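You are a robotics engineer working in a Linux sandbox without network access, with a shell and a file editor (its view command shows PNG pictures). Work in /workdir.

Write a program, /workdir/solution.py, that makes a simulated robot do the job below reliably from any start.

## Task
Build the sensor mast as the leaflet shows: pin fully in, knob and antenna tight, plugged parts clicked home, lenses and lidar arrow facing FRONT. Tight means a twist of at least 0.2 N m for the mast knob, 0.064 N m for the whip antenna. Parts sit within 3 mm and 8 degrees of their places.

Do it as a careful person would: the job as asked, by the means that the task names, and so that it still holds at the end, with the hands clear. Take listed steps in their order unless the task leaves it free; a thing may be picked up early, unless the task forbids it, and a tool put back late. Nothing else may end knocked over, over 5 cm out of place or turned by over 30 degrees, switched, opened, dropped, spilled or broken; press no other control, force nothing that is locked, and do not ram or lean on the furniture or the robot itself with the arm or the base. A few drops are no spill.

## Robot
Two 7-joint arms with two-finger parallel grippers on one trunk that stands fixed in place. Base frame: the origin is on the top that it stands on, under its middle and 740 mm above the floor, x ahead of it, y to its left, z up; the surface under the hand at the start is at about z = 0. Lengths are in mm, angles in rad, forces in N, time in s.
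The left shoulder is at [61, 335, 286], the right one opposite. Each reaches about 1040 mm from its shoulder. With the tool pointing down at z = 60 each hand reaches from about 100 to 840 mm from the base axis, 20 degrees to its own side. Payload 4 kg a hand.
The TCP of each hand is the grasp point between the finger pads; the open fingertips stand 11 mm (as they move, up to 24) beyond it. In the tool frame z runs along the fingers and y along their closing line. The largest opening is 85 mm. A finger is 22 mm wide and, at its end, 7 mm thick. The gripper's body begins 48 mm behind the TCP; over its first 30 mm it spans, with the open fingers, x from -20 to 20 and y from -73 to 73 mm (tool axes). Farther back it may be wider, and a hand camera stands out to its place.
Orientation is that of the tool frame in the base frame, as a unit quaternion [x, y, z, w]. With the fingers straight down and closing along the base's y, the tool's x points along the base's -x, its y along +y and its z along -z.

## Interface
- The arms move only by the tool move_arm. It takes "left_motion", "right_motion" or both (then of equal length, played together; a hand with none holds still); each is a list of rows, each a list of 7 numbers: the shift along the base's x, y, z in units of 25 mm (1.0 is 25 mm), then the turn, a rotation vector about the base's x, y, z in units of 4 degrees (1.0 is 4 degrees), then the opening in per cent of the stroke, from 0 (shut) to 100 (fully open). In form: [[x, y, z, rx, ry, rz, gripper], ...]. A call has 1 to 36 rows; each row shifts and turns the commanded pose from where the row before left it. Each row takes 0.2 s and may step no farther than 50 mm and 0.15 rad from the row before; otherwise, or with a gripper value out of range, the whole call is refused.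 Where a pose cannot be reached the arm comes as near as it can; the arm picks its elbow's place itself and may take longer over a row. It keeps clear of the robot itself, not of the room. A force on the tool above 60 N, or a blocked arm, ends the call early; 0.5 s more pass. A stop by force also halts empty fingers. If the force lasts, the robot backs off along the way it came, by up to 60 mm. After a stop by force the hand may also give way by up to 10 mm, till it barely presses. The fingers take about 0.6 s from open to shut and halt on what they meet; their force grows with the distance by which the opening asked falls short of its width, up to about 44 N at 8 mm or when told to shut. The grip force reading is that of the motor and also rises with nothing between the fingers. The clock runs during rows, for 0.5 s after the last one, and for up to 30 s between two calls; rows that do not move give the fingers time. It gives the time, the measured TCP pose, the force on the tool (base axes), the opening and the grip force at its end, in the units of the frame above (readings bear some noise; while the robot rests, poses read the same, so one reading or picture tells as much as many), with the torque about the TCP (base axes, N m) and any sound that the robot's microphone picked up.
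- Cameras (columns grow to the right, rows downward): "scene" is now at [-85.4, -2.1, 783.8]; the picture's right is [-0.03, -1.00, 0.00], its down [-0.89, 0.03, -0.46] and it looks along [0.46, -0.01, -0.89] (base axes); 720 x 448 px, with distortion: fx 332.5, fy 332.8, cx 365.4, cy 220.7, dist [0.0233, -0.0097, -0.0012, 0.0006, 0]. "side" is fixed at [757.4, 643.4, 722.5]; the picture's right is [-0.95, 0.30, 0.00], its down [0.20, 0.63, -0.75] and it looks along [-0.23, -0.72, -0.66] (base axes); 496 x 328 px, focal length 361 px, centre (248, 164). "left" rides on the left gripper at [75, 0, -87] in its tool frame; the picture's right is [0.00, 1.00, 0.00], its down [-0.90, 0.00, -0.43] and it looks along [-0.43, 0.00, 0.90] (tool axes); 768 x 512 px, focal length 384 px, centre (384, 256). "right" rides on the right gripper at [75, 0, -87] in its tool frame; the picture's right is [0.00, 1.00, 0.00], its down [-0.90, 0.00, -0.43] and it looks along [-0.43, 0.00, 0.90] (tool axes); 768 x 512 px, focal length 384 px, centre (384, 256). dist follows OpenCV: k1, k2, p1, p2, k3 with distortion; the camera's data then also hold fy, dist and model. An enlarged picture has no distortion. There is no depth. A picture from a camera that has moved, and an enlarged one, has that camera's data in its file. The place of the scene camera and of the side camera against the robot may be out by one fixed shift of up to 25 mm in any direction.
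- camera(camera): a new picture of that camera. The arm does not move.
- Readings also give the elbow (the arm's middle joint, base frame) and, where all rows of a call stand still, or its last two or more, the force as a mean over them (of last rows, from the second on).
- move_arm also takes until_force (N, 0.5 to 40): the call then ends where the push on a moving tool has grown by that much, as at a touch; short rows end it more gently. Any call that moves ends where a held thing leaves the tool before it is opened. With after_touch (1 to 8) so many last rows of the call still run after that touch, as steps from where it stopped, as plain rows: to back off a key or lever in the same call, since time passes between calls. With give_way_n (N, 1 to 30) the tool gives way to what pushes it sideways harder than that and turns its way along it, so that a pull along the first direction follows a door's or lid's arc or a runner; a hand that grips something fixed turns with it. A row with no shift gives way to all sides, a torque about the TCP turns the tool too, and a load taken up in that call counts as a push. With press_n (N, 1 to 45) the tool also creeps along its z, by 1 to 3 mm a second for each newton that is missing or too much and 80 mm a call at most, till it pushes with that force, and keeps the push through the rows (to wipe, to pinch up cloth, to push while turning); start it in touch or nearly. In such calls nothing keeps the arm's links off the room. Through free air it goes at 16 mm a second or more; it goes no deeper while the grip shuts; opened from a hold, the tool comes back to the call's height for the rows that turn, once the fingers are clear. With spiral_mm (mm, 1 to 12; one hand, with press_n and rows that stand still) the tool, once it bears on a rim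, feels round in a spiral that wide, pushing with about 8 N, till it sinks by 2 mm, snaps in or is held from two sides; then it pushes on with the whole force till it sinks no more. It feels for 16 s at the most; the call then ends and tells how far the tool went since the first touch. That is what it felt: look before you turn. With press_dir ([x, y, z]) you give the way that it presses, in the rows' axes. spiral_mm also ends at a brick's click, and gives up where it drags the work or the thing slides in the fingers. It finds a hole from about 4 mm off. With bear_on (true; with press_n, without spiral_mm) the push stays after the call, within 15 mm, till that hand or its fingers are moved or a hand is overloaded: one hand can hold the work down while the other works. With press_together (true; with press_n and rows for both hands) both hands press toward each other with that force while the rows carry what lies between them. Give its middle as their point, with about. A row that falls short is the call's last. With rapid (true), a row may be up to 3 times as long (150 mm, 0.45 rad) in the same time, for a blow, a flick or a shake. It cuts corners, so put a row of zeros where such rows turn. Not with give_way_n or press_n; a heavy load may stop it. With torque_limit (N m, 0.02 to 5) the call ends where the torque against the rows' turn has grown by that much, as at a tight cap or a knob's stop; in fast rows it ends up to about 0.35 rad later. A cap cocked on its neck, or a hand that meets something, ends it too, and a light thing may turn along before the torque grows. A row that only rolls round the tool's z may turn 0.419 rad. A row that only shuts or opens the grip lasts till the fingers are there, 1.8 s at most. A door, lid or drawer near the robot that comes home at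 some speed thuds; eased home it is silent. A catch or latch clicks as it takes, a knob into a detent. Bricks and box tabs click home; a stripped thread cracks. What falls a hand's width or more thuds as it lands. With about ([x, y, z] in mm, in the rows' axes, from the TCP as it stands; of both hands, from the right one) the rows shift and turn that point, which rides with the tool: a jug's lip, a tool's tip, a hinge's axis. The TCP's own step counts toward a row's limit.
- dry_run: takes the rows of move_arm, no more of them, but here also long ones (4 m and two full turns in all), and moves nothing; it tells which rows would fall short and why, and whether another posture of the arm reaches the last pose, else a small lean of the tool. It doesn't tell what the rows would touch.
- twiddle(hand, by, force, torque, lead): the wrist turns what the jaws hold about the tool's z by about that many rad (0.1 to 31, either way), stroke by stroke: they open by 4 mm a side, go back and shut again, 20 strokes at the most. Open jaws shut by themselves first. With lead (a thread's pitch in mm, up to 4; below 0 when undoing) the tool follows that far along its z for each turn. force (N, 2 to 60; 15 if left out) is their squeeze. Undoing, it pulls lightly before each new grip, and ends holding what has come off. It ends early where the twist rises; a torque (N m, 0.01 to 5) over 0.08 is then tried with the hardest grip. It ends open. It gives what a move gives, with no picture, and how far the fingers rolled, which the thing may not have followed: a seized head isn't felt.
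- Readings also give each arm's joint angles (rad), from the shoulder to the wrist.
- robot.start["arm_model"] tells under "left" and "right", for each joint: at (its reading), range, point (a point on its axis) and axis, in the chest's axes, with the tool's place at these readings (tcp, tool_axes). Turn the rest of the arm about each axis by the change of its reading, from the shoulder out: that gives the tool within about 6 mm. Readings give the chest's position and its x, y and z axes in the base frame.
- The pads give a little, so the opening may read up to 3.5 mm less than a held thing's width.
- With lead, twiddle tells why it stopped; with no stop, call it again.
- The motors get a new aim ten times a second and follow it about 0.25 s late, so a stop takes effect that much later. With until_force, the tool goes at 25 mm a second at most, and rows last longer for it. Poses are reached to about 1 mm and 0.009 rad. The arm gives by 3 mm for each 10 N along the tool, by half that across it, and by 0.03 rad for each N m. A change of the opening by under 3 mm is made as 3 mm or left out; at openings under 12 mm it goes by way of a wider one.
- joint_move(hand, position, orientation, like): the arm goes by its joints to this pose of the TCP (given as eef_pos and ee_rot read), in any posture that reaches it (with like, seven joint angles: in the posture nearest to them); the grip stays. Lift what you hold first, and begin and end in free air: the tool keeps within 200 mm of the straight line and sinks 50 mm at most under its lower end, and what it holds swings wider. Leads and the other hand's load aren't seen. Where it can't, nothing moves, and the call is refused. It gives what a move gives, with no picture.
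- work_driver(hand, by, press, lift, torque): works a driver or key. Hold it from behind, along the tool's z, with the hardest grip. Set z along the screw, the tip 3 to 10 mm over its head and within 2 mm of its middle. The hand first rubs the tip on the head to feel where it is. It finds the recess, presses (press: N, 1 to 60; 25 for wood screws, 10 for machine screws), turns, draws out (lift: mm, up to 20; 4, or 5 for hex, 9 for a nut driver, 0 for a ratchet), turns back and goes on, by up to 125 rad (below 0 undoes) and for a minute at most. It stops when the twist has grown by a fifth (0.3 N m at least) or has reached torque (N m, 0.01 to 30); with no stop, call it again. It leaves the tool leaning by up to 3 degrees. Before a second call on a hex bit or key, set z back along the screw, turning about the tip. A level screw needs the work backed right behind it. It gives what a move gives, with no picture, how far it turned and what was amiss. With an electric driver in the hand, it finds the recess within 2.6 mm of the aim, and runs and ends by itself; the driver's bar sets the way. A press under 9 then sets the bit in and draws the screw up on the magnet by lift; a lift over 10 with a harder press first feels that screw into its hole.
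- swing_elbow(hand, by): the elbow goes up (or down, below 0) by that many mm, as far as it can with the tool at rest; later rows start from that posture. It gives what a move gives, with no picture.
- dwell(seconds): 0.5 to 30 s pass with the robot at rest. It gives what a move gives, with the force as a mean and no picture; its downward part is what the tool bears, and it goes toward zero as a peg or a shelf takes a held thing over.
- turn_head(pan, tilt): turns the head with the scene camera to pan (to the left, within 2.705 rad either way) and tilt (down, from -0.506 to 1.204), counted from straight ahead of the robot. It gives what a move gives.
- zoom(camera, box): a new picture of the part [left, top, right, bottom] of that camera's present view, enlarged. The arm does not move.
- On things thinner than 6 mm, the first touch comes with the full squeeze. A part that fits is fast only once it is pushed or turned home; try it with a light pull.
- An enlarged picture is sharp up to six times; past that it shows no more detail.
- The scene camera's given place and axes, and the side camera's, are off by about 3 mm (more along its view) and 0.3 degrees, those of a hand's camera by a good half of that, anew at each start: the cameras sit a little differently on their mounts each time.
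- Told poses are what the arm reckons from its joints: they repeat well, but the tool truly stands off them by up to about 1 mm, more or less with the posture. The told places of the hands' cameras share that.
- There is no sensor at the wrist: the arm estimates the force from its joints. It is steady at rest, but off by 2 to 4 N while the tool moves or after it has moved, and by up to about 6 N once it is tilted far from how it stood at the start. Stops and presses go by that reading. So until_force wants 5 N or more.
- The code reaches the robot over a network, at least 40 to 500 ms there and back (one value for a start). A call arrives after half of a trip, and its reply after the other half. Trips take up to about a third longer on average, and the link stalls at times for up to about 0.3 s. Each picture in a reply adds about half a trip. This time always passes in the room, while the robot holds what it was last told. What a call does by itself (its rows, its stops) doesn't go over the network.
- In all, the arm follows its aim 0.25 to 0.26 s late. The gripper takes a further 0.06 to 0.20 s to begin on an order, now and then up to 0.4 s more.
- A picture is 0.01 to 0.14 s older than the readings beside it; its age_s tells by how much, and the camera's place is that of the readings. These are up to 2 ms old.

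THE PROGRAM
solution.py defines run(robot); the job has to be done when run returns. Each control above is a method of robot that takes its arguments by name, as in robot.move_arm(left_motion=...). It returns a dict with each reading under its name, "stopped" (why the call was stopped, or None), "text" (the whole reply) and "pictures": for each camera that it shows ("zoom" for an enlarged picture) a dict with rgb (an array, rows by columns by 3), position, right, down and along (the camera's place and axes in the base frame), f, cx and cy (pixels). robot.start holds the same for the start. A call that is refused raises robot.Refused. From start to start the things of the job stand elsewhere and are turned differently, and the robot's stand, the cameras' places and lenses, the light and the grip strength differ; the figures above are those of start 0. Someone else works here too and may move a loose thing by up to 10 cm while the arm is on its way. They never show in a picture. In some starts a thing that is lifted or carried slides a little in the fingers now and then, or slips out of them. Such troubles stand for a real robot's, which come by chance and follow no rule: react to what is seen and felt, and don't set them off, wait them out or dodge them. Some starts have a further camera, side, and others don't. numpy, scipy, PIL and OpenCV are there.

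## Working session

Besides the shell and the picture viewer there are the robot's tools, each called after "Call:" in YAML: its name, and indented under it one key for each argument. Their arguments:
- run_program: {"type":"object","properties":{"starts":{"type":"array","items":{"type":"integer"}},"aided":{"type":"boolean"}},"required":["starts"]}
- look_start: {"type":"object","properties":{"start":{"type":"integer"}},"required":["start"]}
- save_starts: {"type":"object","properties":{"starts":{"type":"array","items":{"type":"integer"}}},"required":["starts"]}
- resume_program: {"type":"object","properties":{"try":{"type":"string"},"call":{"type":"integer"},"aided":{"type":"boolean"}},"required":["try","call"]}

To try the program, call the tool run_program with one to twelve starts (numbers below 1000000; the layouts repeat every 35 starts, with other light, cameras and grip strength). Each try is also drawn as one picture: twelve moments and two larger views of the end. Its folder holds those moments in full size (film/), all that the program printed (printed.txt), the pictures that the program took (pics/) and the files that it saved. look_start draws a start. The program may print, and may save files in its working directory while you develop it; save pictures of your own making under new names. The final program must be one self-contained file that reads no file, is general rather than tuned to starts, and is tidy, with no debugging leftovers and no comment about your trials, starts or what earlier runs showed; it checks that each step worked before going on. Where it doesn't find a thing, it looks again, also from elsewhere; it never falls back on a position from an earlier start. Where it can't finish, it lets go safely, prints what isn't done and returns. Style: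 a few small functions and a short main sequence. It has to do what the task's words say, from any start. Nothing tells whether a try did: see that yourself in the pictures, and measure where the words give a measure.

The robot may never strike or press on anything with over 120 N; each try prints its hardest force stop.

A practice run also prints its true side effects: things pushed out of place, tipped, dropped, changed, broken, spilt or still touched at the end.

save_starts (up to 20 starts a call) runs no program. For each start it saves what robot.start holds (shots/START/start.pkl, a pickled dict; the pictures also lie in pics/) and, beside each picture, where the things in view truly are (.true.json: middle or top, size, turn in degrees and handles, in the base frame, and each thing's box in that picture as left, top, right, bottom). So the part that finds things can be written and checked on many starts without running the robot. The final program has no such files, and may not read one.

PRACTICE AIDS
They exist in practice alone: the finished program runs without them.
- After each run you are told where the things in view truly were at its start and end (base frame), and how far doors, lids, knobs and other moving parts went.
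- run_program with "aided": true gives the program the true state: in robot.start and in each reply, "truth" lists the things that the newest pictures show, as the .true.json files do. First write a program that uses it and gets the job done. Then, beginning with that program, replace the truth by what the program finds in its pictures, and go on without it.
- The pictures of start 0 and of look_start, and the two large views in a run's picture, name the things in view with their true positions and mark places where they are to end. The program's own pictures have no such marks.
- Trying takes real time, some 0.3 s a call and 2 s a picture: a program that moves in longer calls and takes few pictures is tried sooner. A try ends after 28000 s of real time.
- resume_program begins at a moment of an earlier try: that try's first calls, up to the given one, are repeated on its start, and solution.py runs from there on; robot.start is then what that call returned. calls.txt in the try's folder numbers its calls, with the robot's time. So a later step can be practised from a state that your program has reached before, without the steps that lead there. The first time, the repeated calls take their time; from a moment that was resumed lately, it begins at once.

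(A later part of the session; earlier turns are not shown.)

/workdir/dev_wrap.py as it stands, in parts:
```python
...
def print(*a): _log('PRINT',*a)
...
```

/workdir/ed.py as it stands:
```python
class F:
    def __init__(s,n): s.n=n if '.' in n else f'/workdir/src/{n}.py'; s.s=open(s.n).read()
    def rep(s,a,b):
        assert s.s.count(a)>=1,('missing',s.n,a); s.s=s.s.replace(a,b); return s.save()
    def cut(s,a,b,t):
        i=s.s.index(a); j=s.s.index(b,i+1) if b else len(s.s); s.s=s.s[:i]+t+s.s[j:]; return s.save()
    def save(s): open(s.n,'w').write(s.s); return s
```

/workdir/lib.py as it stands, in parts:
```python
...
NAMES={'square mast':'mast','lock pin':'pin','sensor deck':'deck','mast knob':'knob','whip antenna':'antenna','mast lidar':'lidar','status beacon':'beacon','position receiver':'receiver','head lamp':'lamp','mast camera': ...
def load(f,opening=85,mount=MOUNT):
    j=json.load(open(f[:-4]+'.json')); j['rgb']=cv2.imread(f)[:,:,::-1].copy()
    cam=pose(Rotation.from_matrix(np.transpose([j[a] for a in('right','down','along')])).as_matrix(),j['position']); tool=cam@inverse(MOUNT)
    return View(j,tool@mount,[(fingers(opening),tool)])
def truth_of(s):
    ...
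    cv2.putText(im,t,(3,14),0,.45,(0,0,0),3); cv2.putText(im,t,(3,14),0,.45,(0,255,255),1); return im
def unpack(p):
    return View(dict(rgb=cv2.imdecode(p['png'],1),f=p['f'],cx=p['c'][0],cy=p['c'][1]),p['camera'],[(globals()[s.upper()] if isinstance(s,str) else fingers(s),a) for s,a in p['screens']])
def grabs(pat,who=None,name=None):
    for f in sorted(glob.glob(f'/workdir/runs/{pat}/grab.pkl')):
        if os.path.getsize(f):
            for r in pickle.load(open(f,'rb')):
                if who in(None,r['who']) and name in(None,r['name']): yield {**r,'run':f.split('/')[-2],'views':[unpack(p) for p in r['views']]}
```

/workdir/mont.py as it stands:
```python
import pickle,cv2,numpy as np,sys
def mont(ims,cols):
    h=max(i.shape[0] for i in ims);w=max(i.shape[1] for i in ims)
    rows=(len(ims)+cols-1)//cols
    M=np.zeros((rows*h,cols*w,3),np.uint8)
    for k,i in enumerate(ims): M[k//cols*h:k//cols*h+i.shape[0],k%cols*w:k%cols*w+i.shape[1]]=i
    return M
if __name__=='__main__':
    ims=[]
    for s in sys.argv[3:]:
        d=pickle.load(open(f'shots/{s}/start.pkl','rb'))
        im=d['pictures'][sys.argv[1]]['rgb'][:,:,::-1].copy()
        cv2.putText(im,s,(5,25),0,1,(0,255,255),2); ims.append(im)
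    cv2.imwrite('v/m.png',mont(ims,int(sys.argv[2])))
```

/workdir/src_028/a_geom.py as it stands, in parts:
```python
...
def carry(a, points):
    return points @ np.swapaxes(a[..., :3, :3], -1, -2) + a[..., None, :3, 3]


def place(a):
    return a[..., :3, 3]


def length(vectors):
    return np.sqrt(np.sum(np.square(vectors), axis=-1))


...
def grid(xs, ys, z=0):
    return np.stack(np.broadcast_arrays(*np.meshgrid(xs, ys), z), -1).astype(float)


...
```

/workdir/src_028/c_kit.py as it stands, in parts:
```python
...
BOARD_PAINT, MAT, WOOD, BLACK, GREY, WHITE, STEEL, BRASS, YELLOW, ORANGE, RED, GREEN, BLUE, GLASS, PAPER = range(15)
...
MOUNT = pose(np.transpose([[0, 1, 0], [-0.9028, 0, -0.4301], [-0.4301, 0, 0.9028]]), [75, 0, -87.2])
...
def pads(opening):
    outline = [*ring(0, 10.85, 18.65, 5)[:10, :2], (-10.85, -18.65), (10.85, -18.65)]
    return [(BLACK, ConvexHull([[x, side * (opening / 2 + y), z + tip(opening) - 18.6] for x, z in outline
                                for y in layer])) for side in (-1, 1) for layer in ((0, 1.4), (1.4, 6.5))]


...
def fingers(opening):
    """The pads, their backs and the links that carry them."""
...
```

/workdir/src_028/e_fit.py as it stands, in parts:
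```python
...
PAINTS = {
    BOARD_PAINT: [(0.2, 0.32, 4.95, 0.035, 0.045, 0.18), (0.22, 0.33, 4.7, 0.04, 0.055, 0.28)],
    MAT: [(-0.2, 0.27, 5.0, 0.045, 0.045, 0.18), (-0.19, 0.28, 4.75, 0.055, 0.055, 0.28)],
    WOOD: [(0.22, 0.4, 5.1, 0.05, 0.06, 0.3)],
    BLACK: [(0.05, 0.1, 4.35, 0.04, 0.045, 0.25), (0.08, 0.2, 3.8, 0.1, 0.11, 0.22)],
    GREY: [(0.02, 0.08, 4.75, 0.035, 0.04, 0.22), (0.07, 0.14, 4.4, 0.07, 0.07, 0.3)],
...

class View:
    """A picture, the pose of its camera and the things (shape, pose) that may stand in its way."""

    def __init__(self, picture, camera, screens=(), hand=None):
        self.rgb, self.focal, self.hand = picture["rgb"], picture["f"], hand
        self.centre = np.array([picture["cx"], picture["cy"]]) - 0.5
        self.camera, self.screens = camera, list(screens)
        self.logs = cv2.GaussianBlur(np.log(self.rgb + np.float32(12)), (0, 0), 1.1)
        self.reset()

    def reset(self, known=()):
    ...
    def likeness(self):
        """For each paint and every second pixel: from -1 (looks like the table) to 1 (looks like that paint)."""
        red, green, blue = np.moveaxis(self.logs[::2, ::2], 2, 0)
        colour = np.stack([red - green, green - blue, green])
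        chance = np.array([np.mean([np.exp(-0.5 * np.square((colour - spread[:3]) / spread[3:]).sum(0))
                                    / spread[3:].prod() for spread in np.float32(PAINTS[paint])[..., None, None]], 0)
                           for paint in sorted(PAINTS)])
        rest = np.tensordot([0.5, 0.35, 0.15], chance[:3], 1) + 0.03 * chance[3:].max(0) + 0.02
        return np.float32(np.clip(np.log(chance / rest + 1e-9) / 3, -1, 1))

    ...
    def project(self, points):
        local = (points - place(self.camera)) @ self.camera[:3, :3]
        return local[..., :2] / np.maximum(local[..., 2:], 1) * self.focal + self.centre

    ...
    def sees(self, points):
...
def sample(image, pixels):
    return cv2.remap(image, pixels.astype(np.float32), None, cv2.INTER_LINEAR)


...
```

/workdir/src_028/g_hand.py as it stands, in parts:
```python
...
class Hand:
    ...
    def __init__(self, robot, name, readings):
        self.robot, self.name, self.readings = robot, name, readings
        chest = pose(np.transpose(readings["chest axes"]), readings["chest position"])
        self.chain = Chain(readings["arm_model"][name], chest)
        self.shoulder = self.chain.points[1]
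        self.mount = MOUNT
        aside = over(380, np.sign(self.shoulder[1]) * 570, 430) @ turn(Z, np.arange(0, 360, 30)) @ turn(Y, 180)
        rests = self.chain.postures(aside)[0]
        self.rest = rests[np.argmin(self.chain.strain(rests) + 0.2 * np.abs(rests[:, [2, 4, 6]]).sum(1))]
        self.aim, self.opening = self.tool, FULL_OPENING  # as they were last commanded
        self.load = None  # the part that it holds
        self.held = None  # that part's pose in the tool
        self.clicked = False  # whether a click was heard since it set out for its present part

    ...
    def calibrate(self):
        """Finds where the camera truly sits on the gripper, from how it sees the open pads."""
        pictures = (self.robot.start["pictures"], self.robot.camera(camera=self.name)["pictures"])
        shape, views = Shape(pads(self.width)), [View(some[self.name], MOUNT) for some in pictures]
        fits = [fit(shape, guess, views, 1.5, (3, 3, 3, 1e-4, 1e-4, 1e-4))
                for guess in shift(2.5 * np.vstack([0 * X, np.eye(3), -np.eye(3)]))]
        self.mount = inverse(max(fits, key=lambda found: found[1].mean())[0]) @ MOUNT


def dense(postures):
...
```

View /workdir/v/m.png

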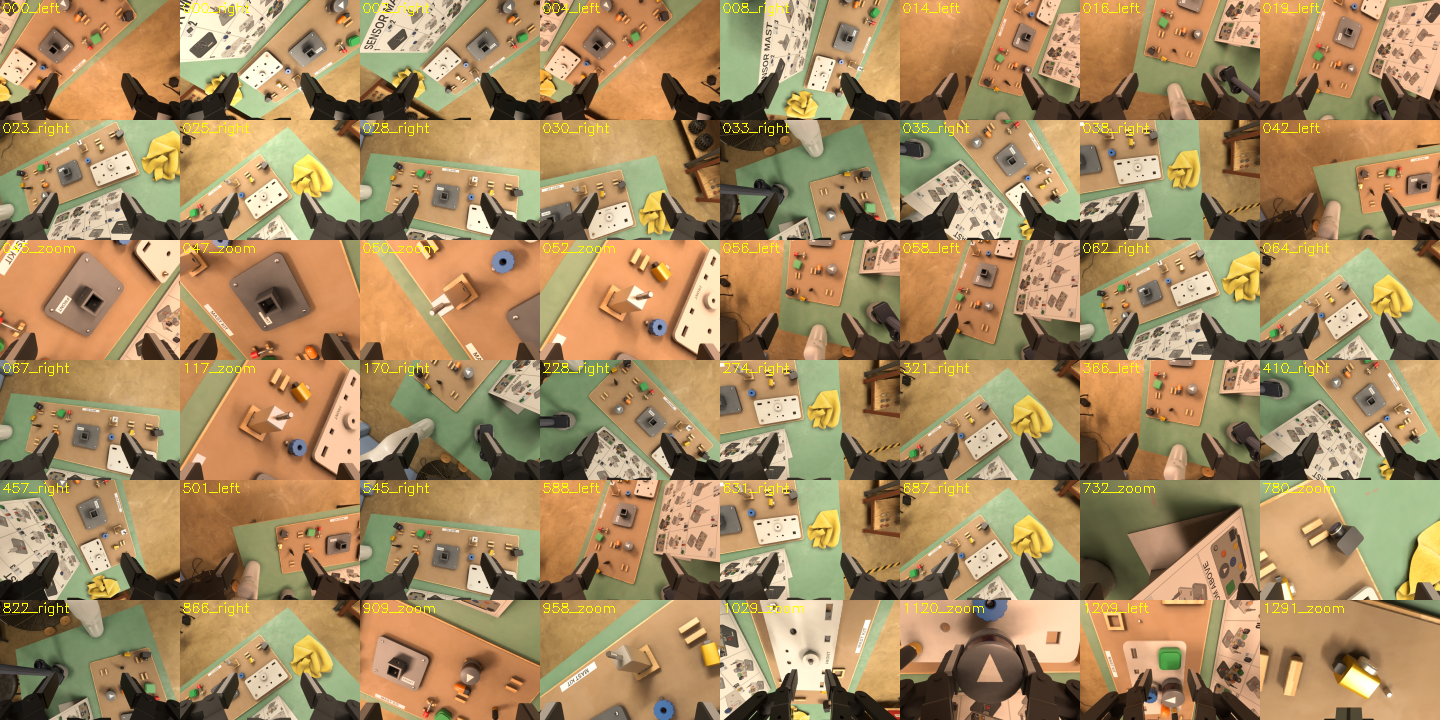

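```bash
cd /workdir && export OMP_NUM_THREADS=1; cat > t37.py <<'EOF'
from lib import *
def chroma(px): r,g,b=np.log(px+12.).T; return np.c_[r-g,g-b,g]
def mode(views):
    c=np.vstack([chroma(cv2.blur(v.rgb,(5,5))[::8,::8].reshape(-1,3)) for v in views]); c=c[(c[:,2]>4.6)&(c[:,2]<5.5),:2]
    casts=grid(*[np.arange(-.3,.3,.01)]*2).reshape(-1,3)[:,:2]
    H=np.histogram2d(*c.T,200,[[-1,1]]*2)[0]; H=np.log(cv2.GaussianBlur(H,(0,0),2)+len(c)*2e-5)
    s=sum(H[tuple(np.int32((casts+PAINTS[p][0][:2]+1)*100+.5).T)] for p in (BOARD_PAINT,MAT,PAPER))
    return casts[np.argmax(s)]
R=[]
for d in sorted(glob.glob('runs/02[2-8]_*')):
    if not os.path.exists(d+'/plans.pkl'): continue
    kit=pickle.load(open(d+'/plans.pkl','rb'))[0][0]
    for cam in('left','right'):
        fs=sorted(glob.glob(f'{d}/pics/0[0-2]?_{cam}.png')); V=[load(f) for f in fs]; pts=carry(kit,grid(np.arange(-340,341,10),np.arange(-140,141,10),11).reshape(-1,3))
        b=np.vstack([chroma(sample(v.rgb,v.project(pts[v.sees(pts)])[None])[0]) for v in V if v.sees(pts).any()])
        g=chroma(np.vstack([v.rgb[440:500,a:a+60].reshape(-1,3).mean(0) for v in V[:2] for a in(40,668)]))
        R.append((*np.median(b,0),*g.mean(0)[:2],*mode(V[:2]),len(V),d[5:]+cam[0]))
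A=np.array([r[:-1] for r in R]); print(len(A),'board',np.percentile(A[:,:3],[0,2,16,50,84,98,100],axis=0).T)
for nm,k in(('grip',3),('mode',5)): e=A[:,k:k+2]-A[:,:2]; print(nm,np.median(e,0),np.percentile(e-np.median(e,0),[0,2,16,84,98,100],axis=0).T)
for i in np.argsort(-length(A[:,:2]-np.median(A[:,:2],0)))[:6]: print(R[i][-1],A[i])
EOF
python t37.py; cat g1.out
```

```text
Traceback (most recent call last):
  File "/workdir/t37.py", line 12, in <module>
    kit=pickle.load(open(d+'/plans.pkl','rb'))[0][0]
        ~~~~~~~~~~~~~~~~~~~~~~~~~~~~~~~~~~~~~~^^^
IndexError: list index out of range
```

```bash
cd /workdir && export OMP_NUM_THREADS=1; sed -i "s|if not os.path.exists(d+'/plans.pkl'): continue|if not os.path.exists(d+'/plans.pkl') or os.path.getsize(d+'/plans.pkl')<99: continue|" t37.py; python t37.py; cat g1.out
```

```text
120 board [[0.11 0.14 0.17 0.2  0.23 0.26 0.37]
 [0.2  0.24 0.28 0.31 0.33 0.36 0.39]
 [4.75 4.83 4.91 4.98 5.09 5.24 5.28]]
grip [-0.13 -0.15] [[-0.03 -0.02 -0.01  0.01  0.03  0.05]
 [-0.05 -0.04 -0.03  0.05  0.09  0.11]]
mode [-0.2  -0.31] [[-0.02 -0.01 -0.01  0.01  0.01  0.01]
 [-0.01 -0.01 -0.01  0.01  0.01  0.01]]
028_start102l [0.37 0.39 5.01 0.24 0.22 0.17 0.08 5.  ]
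028_start101r [ 0.15  0.2   4.97  0.04  0.09 -0.04 -0.11  5.  ]
023_start37l [ 0.11  0.26  4.87 -0.04  0.07 -0.08 -0.06  5.  ]
027_start92l [ 0.19  0.23  4.86  0.04  0.05  0.   -0.09  5.  ]
026_start74r [ 0.15  0.24  4.99  0.01  0.08 -0.05 -0.07  5.  ]
023_start46l [ 0.14  0.26  4.83  0.01  0.14 -0.06 -0.05  4.  ]
```

```bash
cd /workdir && export OMP_NUM_THREADS=1; python - <<'EOF'
from ed import F
F('e_fit').rep('''

class View:''','''

def colours(logs):
    """The three numbers by which paints are told, from the logarithms of red, green and blue."""
    red, green, blue = np.moveaxis(logs, -1, 0)
    return np.stack([red - green, green - blue, green])


def colour_cast(views):
    """The shift of hue that puts the board, the mat and the paper among the commonest colours of the views."""
    *hues, light = np.hstack([colours(view.logs[::8, ::8].reshape(-1, 3)) for view in views])
    counts = np.histogram2d(*hues, 201, [(-1.005, 1.005)] * 2, weights=(light > 4.6) & (light < 5.5))[0]
    common = np.log(cv2.GaussianBlur(counts, (0, 0), 2) + 0.1)
    casts = grid(*[np.arange(-0.3, 0.3, 0.01)] * 2).reshape(-1, 3)
    cells = np.int32(100 * (casts[:, None] + [PAINTS[paint][0][:3] for paint in (BOARD_PAINT, MAT, PAPER)]) + 100.5)
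    return np.float32(casts[np.argmax(common[cells[..., 0], cells[..., 1]].sum(1))])


class View:''').rep('''        red, green, blue = np.moveaxis(self.logs[::2, ::2], 2, 0)
        colour = np.stack([red - green, green - blue, green])
''','''        colour = colours(self.logs[::2, ::2])
        colour -= np.multiply.outer(self.hand.cast, np.clip((5.59 - colour[2]) / 0.2, 0, 1))  # glare shows no cast
''')
F('g_hand').rep('''        self.mount = MOUNT
''','''        self.mount, self.cast = MOUNT, np.zeros(3)  # of its camera
''').rep('''        """Finds where the camera truly sits on the gripper, from how it sees the open pads."""''','''        """Finds the camera's colour cast and, from how it sees the open pads, where it truly sits."""''').rep('''found[1].mean())[0]) @ MOUNT
''','''found[1].mean())[0]) @ MOUNT
        self.cast = colour_cast(views)
''')
F('lib.py').rep("def load(f,opening=85,mount=MOUNT):","""import types
@lru_cache(None)
def fake_hand(d,name):
    V=[View(dict(rgb=cv2.imread(f)[:,:,::-1],f=1,cx=0,cy=0),MOUNT) for f in sorted(glob.glob(f'{d}/pics/00?_{name}.png'))[:2]]
    return types.SimpleNamespace(cast=colour_cast(V))
NOHAND=types.SimpleNamespace(cast=np.zeros(3))
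def load(f,opening=85,mount=MOUNT):""").rep("[(fingers(opening),tool)])","[(fingers(opening),tool)],NOHAND)").rep("def unpack(p):","def unpack(p,hand=NOHAND):").rep("for s,a in p['screens']])","for s,a in p['screens']],hand)")\
.rep("""            for r in pickle.load(open(f,'rb')):
""","""            d=f[:-9]; C=[(k['camera'],list(r['pictures'].values())[0]['position']) for n,k,r in pickle.load(open(d+'/rec.pkl','rb'))[1] if n in('camera','zoom') and isinstance(r,dict)]
            who_took=lambda p:fake_hand(d,min(C,key=lambda c:length(c[1]-place(p['camera'])))[0])
            for r in pickle.load(open(f,'rb')):
""").rep("[unpack(p) for p","[unpack(p,who_took(p)) for p")
F('t37.py').rep("*mode(V[:2])","*colour_cast(V[:2])[:2]")
EOF
python t37.py | tail -8; python - <<'EOF'
from lib import *
o=[colour_cast([View(pickle.load(open(f'shots/{s}/start.pkl','rb'))['pictures'][c],MOUNT)])[:2] for s in range(35) for c in('left','right')]
print('single start picture',np.percentile(o,[0,5,50,95,100],axis=0).T)
EOF
cat g1.out; pgrep -f grab.py
```

```text
mode [-0.19 -0.31] [[-0.01 -0.01 -0.01  0.01  0.01  0.01]
 [-0.01 -0.01 -0.01  0.    0.01  0.01]]
028_start102l [0.37 0.39 5.01 0.24 0.22 0.18 0.08 5.  ]
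028_start101r [ 0.15  0.2   4.97  0.04  0.09 -0.04 -0.11  5.  ]
023_start37l [ 0.11  0.26  4.87 -0.04  0.07 -0.08 -0.06  5.  ]
027_start92l [ 0.19  0.23  4.86  0.04  0.05  0.   -0.08  5.  ]
026_start74r [ 0.15  0.24  4.99  0.01  0.08 -0.04 -0.07  5.  ]
023_start46l [ 0.14  0.26  4.83  0.01  0.14 -0.06 -0.05  4.  ]
single start picture [[-0.06 -0.03  0.    0.04  0.07]
 [-0.06 -0.06 -0.01  0.03  0.05]]
13128
```

```bash
cd /workdir && cat g1.out | tail -5; ps aux | grep python | head; wc -l src/*.py; diff -r src src_028
```

```text
/workdir/runs/028_start102 357 1330
agent    13250  0.0  0.0   4320  2652 ?        S    08:51   0:00 grep python
   87 src/a_geom.py
  133 src/b_shape.py
  160 src/c_kit.py
   68 src/d_chain.py
  159 src/e_fit.py
  159 src/f_sight.py
  293 src/g_hand.py
  198 src/h_bench.py
  207 src/i_plan.py
  359 src/j_job.py
 1823 total
diff -r src/e_fit.py src_028/e_fit.py
23,38d22
< def colours(logs):
<     """The three numbers by which paints are told, from the logarithms of red, green and blue."""
<     red, green, blue = np.moveaxis(logs, -1, 0)
<     return np.stack([red - green, green - blue, green])
< 
< 
< def colour_cast(views):
<     """The shift of hue that puts the board, the mat and the paper among the commonest colours of the views."""
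<     *hues, light = np.hstack([colours(view.logs[::8, ::8].reshape(-1, 3)) for view in views])
<     counts = np.histogram2d(*hues, 201, [(-1.005, 1.005)] * 2, weights=(light > 4.6) & (light < 5.5))[0]
<     common = np.log(cv2.GaussianBlur(counts, (0, 0), 2) + 0.1)
<     casts = grid(*[np.arange(-0.3, 0.3, 0.01)] * 2).reshape(-1, 3)
<     cells = np.int32(100 * (casts[:, None] + [PAINTS[paint][0][:3] for paint in (BOARD_PAINT, MAT, PAPER)]) + 100.5)
<     return np.float32(casts[np.argmax(common[cells[..., 0], cells[..., 1]].sum(1))])
< 
< 
63,64c47,48
<         colour = colours(self.logs[::2, ::2])
<         colour -= np.multiply.outer(self.hand.cast, np.clip((5.59 - colour[2]) / 0.2, 0, 1))  # glare shows no cast
---
>         red, green, blue = np.moveaxis(self.logs[::2, ::2], 2, 0)
>         colour = np.stack([red - green, green - blue, green])
diff -r src/g_hand.py src_028/g_hand.py
49c49
<         self.mount, self.cast = MOUNT, np.zeros(3)  # of its camera
---
>         self.mount = MOUNT
194c194
<         """Finds the camera's colour cast and, from how it sees the open pads, where it truly sits."""
---
>         """Finds where the camera truly sits on the gripper, from how it sees the open pads."""
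200d199
<         self.cast = colour_cast(views)
diff -r src/j_job.py src_028/j_job.py
147a148,150
> ENTERED = 5.3  # a load that stops within so many mm of its seat has passed the mouth
> 
> 
192d194
<     entered = 2.9 if kind.flat_sides else 5.3  # a load that stops within so many mm has passed the mouth
197c199
<         if tries and kind.shape is not PIN and place(inverse(home) @ hand.load_at)[2] > entered:
---
>         if tries and kind.shape is not PIN and place(inverse(home) @ hand.load_at)[2] > ENTERED:
202c204
<         if hand.clicked or abs(short) < entered:
---
>         if hand.clicked or abs(short) < ENTERED:
```

```bash
cd /workdir; cat build.sh; cat t21.py
```

```text
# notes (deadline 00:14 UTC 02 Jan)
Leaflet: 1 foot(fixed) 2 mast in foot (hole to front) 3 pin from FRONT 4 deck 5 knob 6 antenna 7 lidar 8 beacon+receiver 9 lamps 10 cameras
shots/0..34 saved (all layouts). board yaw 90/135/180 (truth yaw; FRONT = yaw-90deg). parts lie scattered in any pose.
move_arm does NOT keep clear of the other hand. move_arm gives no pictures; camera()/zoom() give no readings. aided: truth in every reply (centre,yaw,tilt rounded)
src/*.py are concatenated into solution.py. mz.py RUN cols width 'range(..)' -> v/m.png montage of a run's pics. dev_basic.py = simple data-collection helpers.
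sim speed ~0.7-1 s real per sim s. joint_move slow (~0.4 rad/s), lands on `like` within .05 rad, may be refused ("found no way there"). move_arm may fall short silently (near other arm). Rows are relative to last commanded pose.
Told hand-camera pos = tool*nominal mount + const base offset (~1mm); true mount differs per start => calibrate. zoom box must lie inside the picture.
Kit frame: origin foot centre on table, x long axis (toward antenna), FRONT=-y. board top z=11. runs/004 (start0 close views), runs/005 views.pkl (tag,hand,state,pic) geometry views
Gripper (tool frame, w=opening): tip z=11+sqrt(57^2-(w/2-5.5)^2)-43.4; pad y w/2..+6.5, z tip-37.5..tip, x+-11; backing to w/2+13.5 from tip-6.5, x+-8; knuckle z tip-38..-56 y to w/2+32 x+-13.5;
 coupler (w/2+25,tip-50)->(w85:63,-88; w51:62,-77; w0:56,-64) r7; inner link x+-19.5 z-35..-83; palm z=-49; base r38 z-100..-150; box x-55..-30 z-83..-120 y+-17; cam x65..97 z-82..-113 y+-12; module x..78 z-135..-170 y+-46
Rests (kit frame, rails 30x9 z11..21): (+-310,-100),(+-225,-100) dy9.6; beacon (190,-15) 10.5; receiver (290,85) 12.6; lidar (175,80) 46 long 10.7; pin (120,-75) 32x8 to z29,(120,-116) 30x8 to 19; mast stand 44x44 (-135,-100); knob home (-135,-35); antenna (290,-10); deck centre (-238,78); board centre (0,-5) 720x320; table front edge ~25mm beyond board
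#!/bin/sh
# build.sh [final]
cd /workdir; if [ "$1" = final ]; then cat src/*.py > solution.py; else cat src/*.py dev_wrap.py > solution.py; fi; python3 -c "compile(open('solution.py').read(),'s','exec')"; wc -l solution.py
# t21.py GLOB : recognise() on recorded inspections against the recorded result and truth
from lib import *
def err(r,at):
    sh=KINDS[r['name']].shape; T=[t for t in r['truth'] if NAMES.get(t['name'])==r['name']]
    if not T: return '-'
    mid=place(at@shift(sh.middle)); t=min(T,key=lambda t:length(mid-t['centre']))
    return f"{(mid-t['centre']).round()} tilt {np.arccos(np.clip(at[2,2],-1,1))/DEG:.0f}/{t['tilt']}"
O={}
for r in grabs(sys.argv[1],'inspect'):
    k=KINDS[r['name']]; V=r['views']; at,m=recognise(k,r['at'],V)
    links=[np.c_[np.eye(6),np.kron(own[1:],np.eye(6,3))] for own in np.eye(2)]
    u=adjust(k.shape,at,V,links,np.r_[5,5,5,.2,.2,.2,.4,.4,.4],2)[0]; O.setdefault(r['run'],[]).append(length(u[6:]))
    d=np.array([gap(r['out']@shift(k.shape.middle),a@shift(k.shape.middle)) for a in at@k.turns]); d=d[np.argmin(length(d[:,3:]))]
    if length(d[:3])>1.5 or length(d[3:])>(.15 if k.twins>4 else .07) or m<.56: print(r['run'],r['call'],r['name'],f'm {m:.2f} d {length(d[:3]):.1f} {length(d[3:])/DEG:.0f}','old',err(r,r['out']),'new',err(r,at),flush=True)
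for a,b in O.items(): print(a,np.percentile(b,[50,100]).round(1))
```

```bash
cd /workdir && ./build.sh && (OMP_NUM_THREADS=1 timeout 500 python t21.py 028_start102 2>&1 | tail -30)
```

```text
1887 solution.py
028_start102 41 mast m 0.65 d 100.2 90 old [ 28.  83. -47.] tilt 90/0 new [-0. -1.  1.] tilt 0/0
028_start102 68 mast m 0.34 d 127.6 115 old [-425.  -16.  104.] tilt 71/0 new [-403.  -67.  -11.] tilt 176/0
028_start102 95 mast m 0.66 d 110.6 101 old [ 35.  85. -61.] tilt 90/0 new [-0. -1.  0.] tilt 0/0
028_start102 125 mast m 0.12 d 9.7 35 old [-214. -360.  -35.] tilt 78/0 new [-217. -357.  -44.] tilt 90/0
028_start102 159 mast m 0.39 d 100.4 84 old [-573.  -58.   10.] tilt 42/0 new [-515. -103.  -59.] tilt 94/0
028_start102 191 mast m 0.10 d 10.0 88 old [-195. -325.  -47.] tilt 90/0 new [-187. -319.  -49.] tilt 98/0
028_start102 218 mast m 0.67 d 97.4 86 old [ 41.  69. -53.] tilt 81/0 new [-1. -1.  0.] tilt 0/0
028_start102 244 mast m 0.48 d 38.1 12 old [-210.   99.  -29.] tilt 90/0 new [-204.   69.  -52.] tilt 90/0
028_start102 271 mast m 0.43 d 64.7 77 old [-207.   80.   12.] tilt 147/0 new [-206.   67.  -51.] tilt 90/0
028_start102 320 mast m 0.66 d 101.6 91 old [ 54.  66. -54.] tilt 80/0 new [-0. -1.  1.] tilt 0/0
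028_start102 347 mast m 0.62 d 96.3 97 old [ 20.  82. -45.] tilt 80/0 new [-1. -1. -0.] tilt 0/0
028_start102 [0.4 1.3]
```

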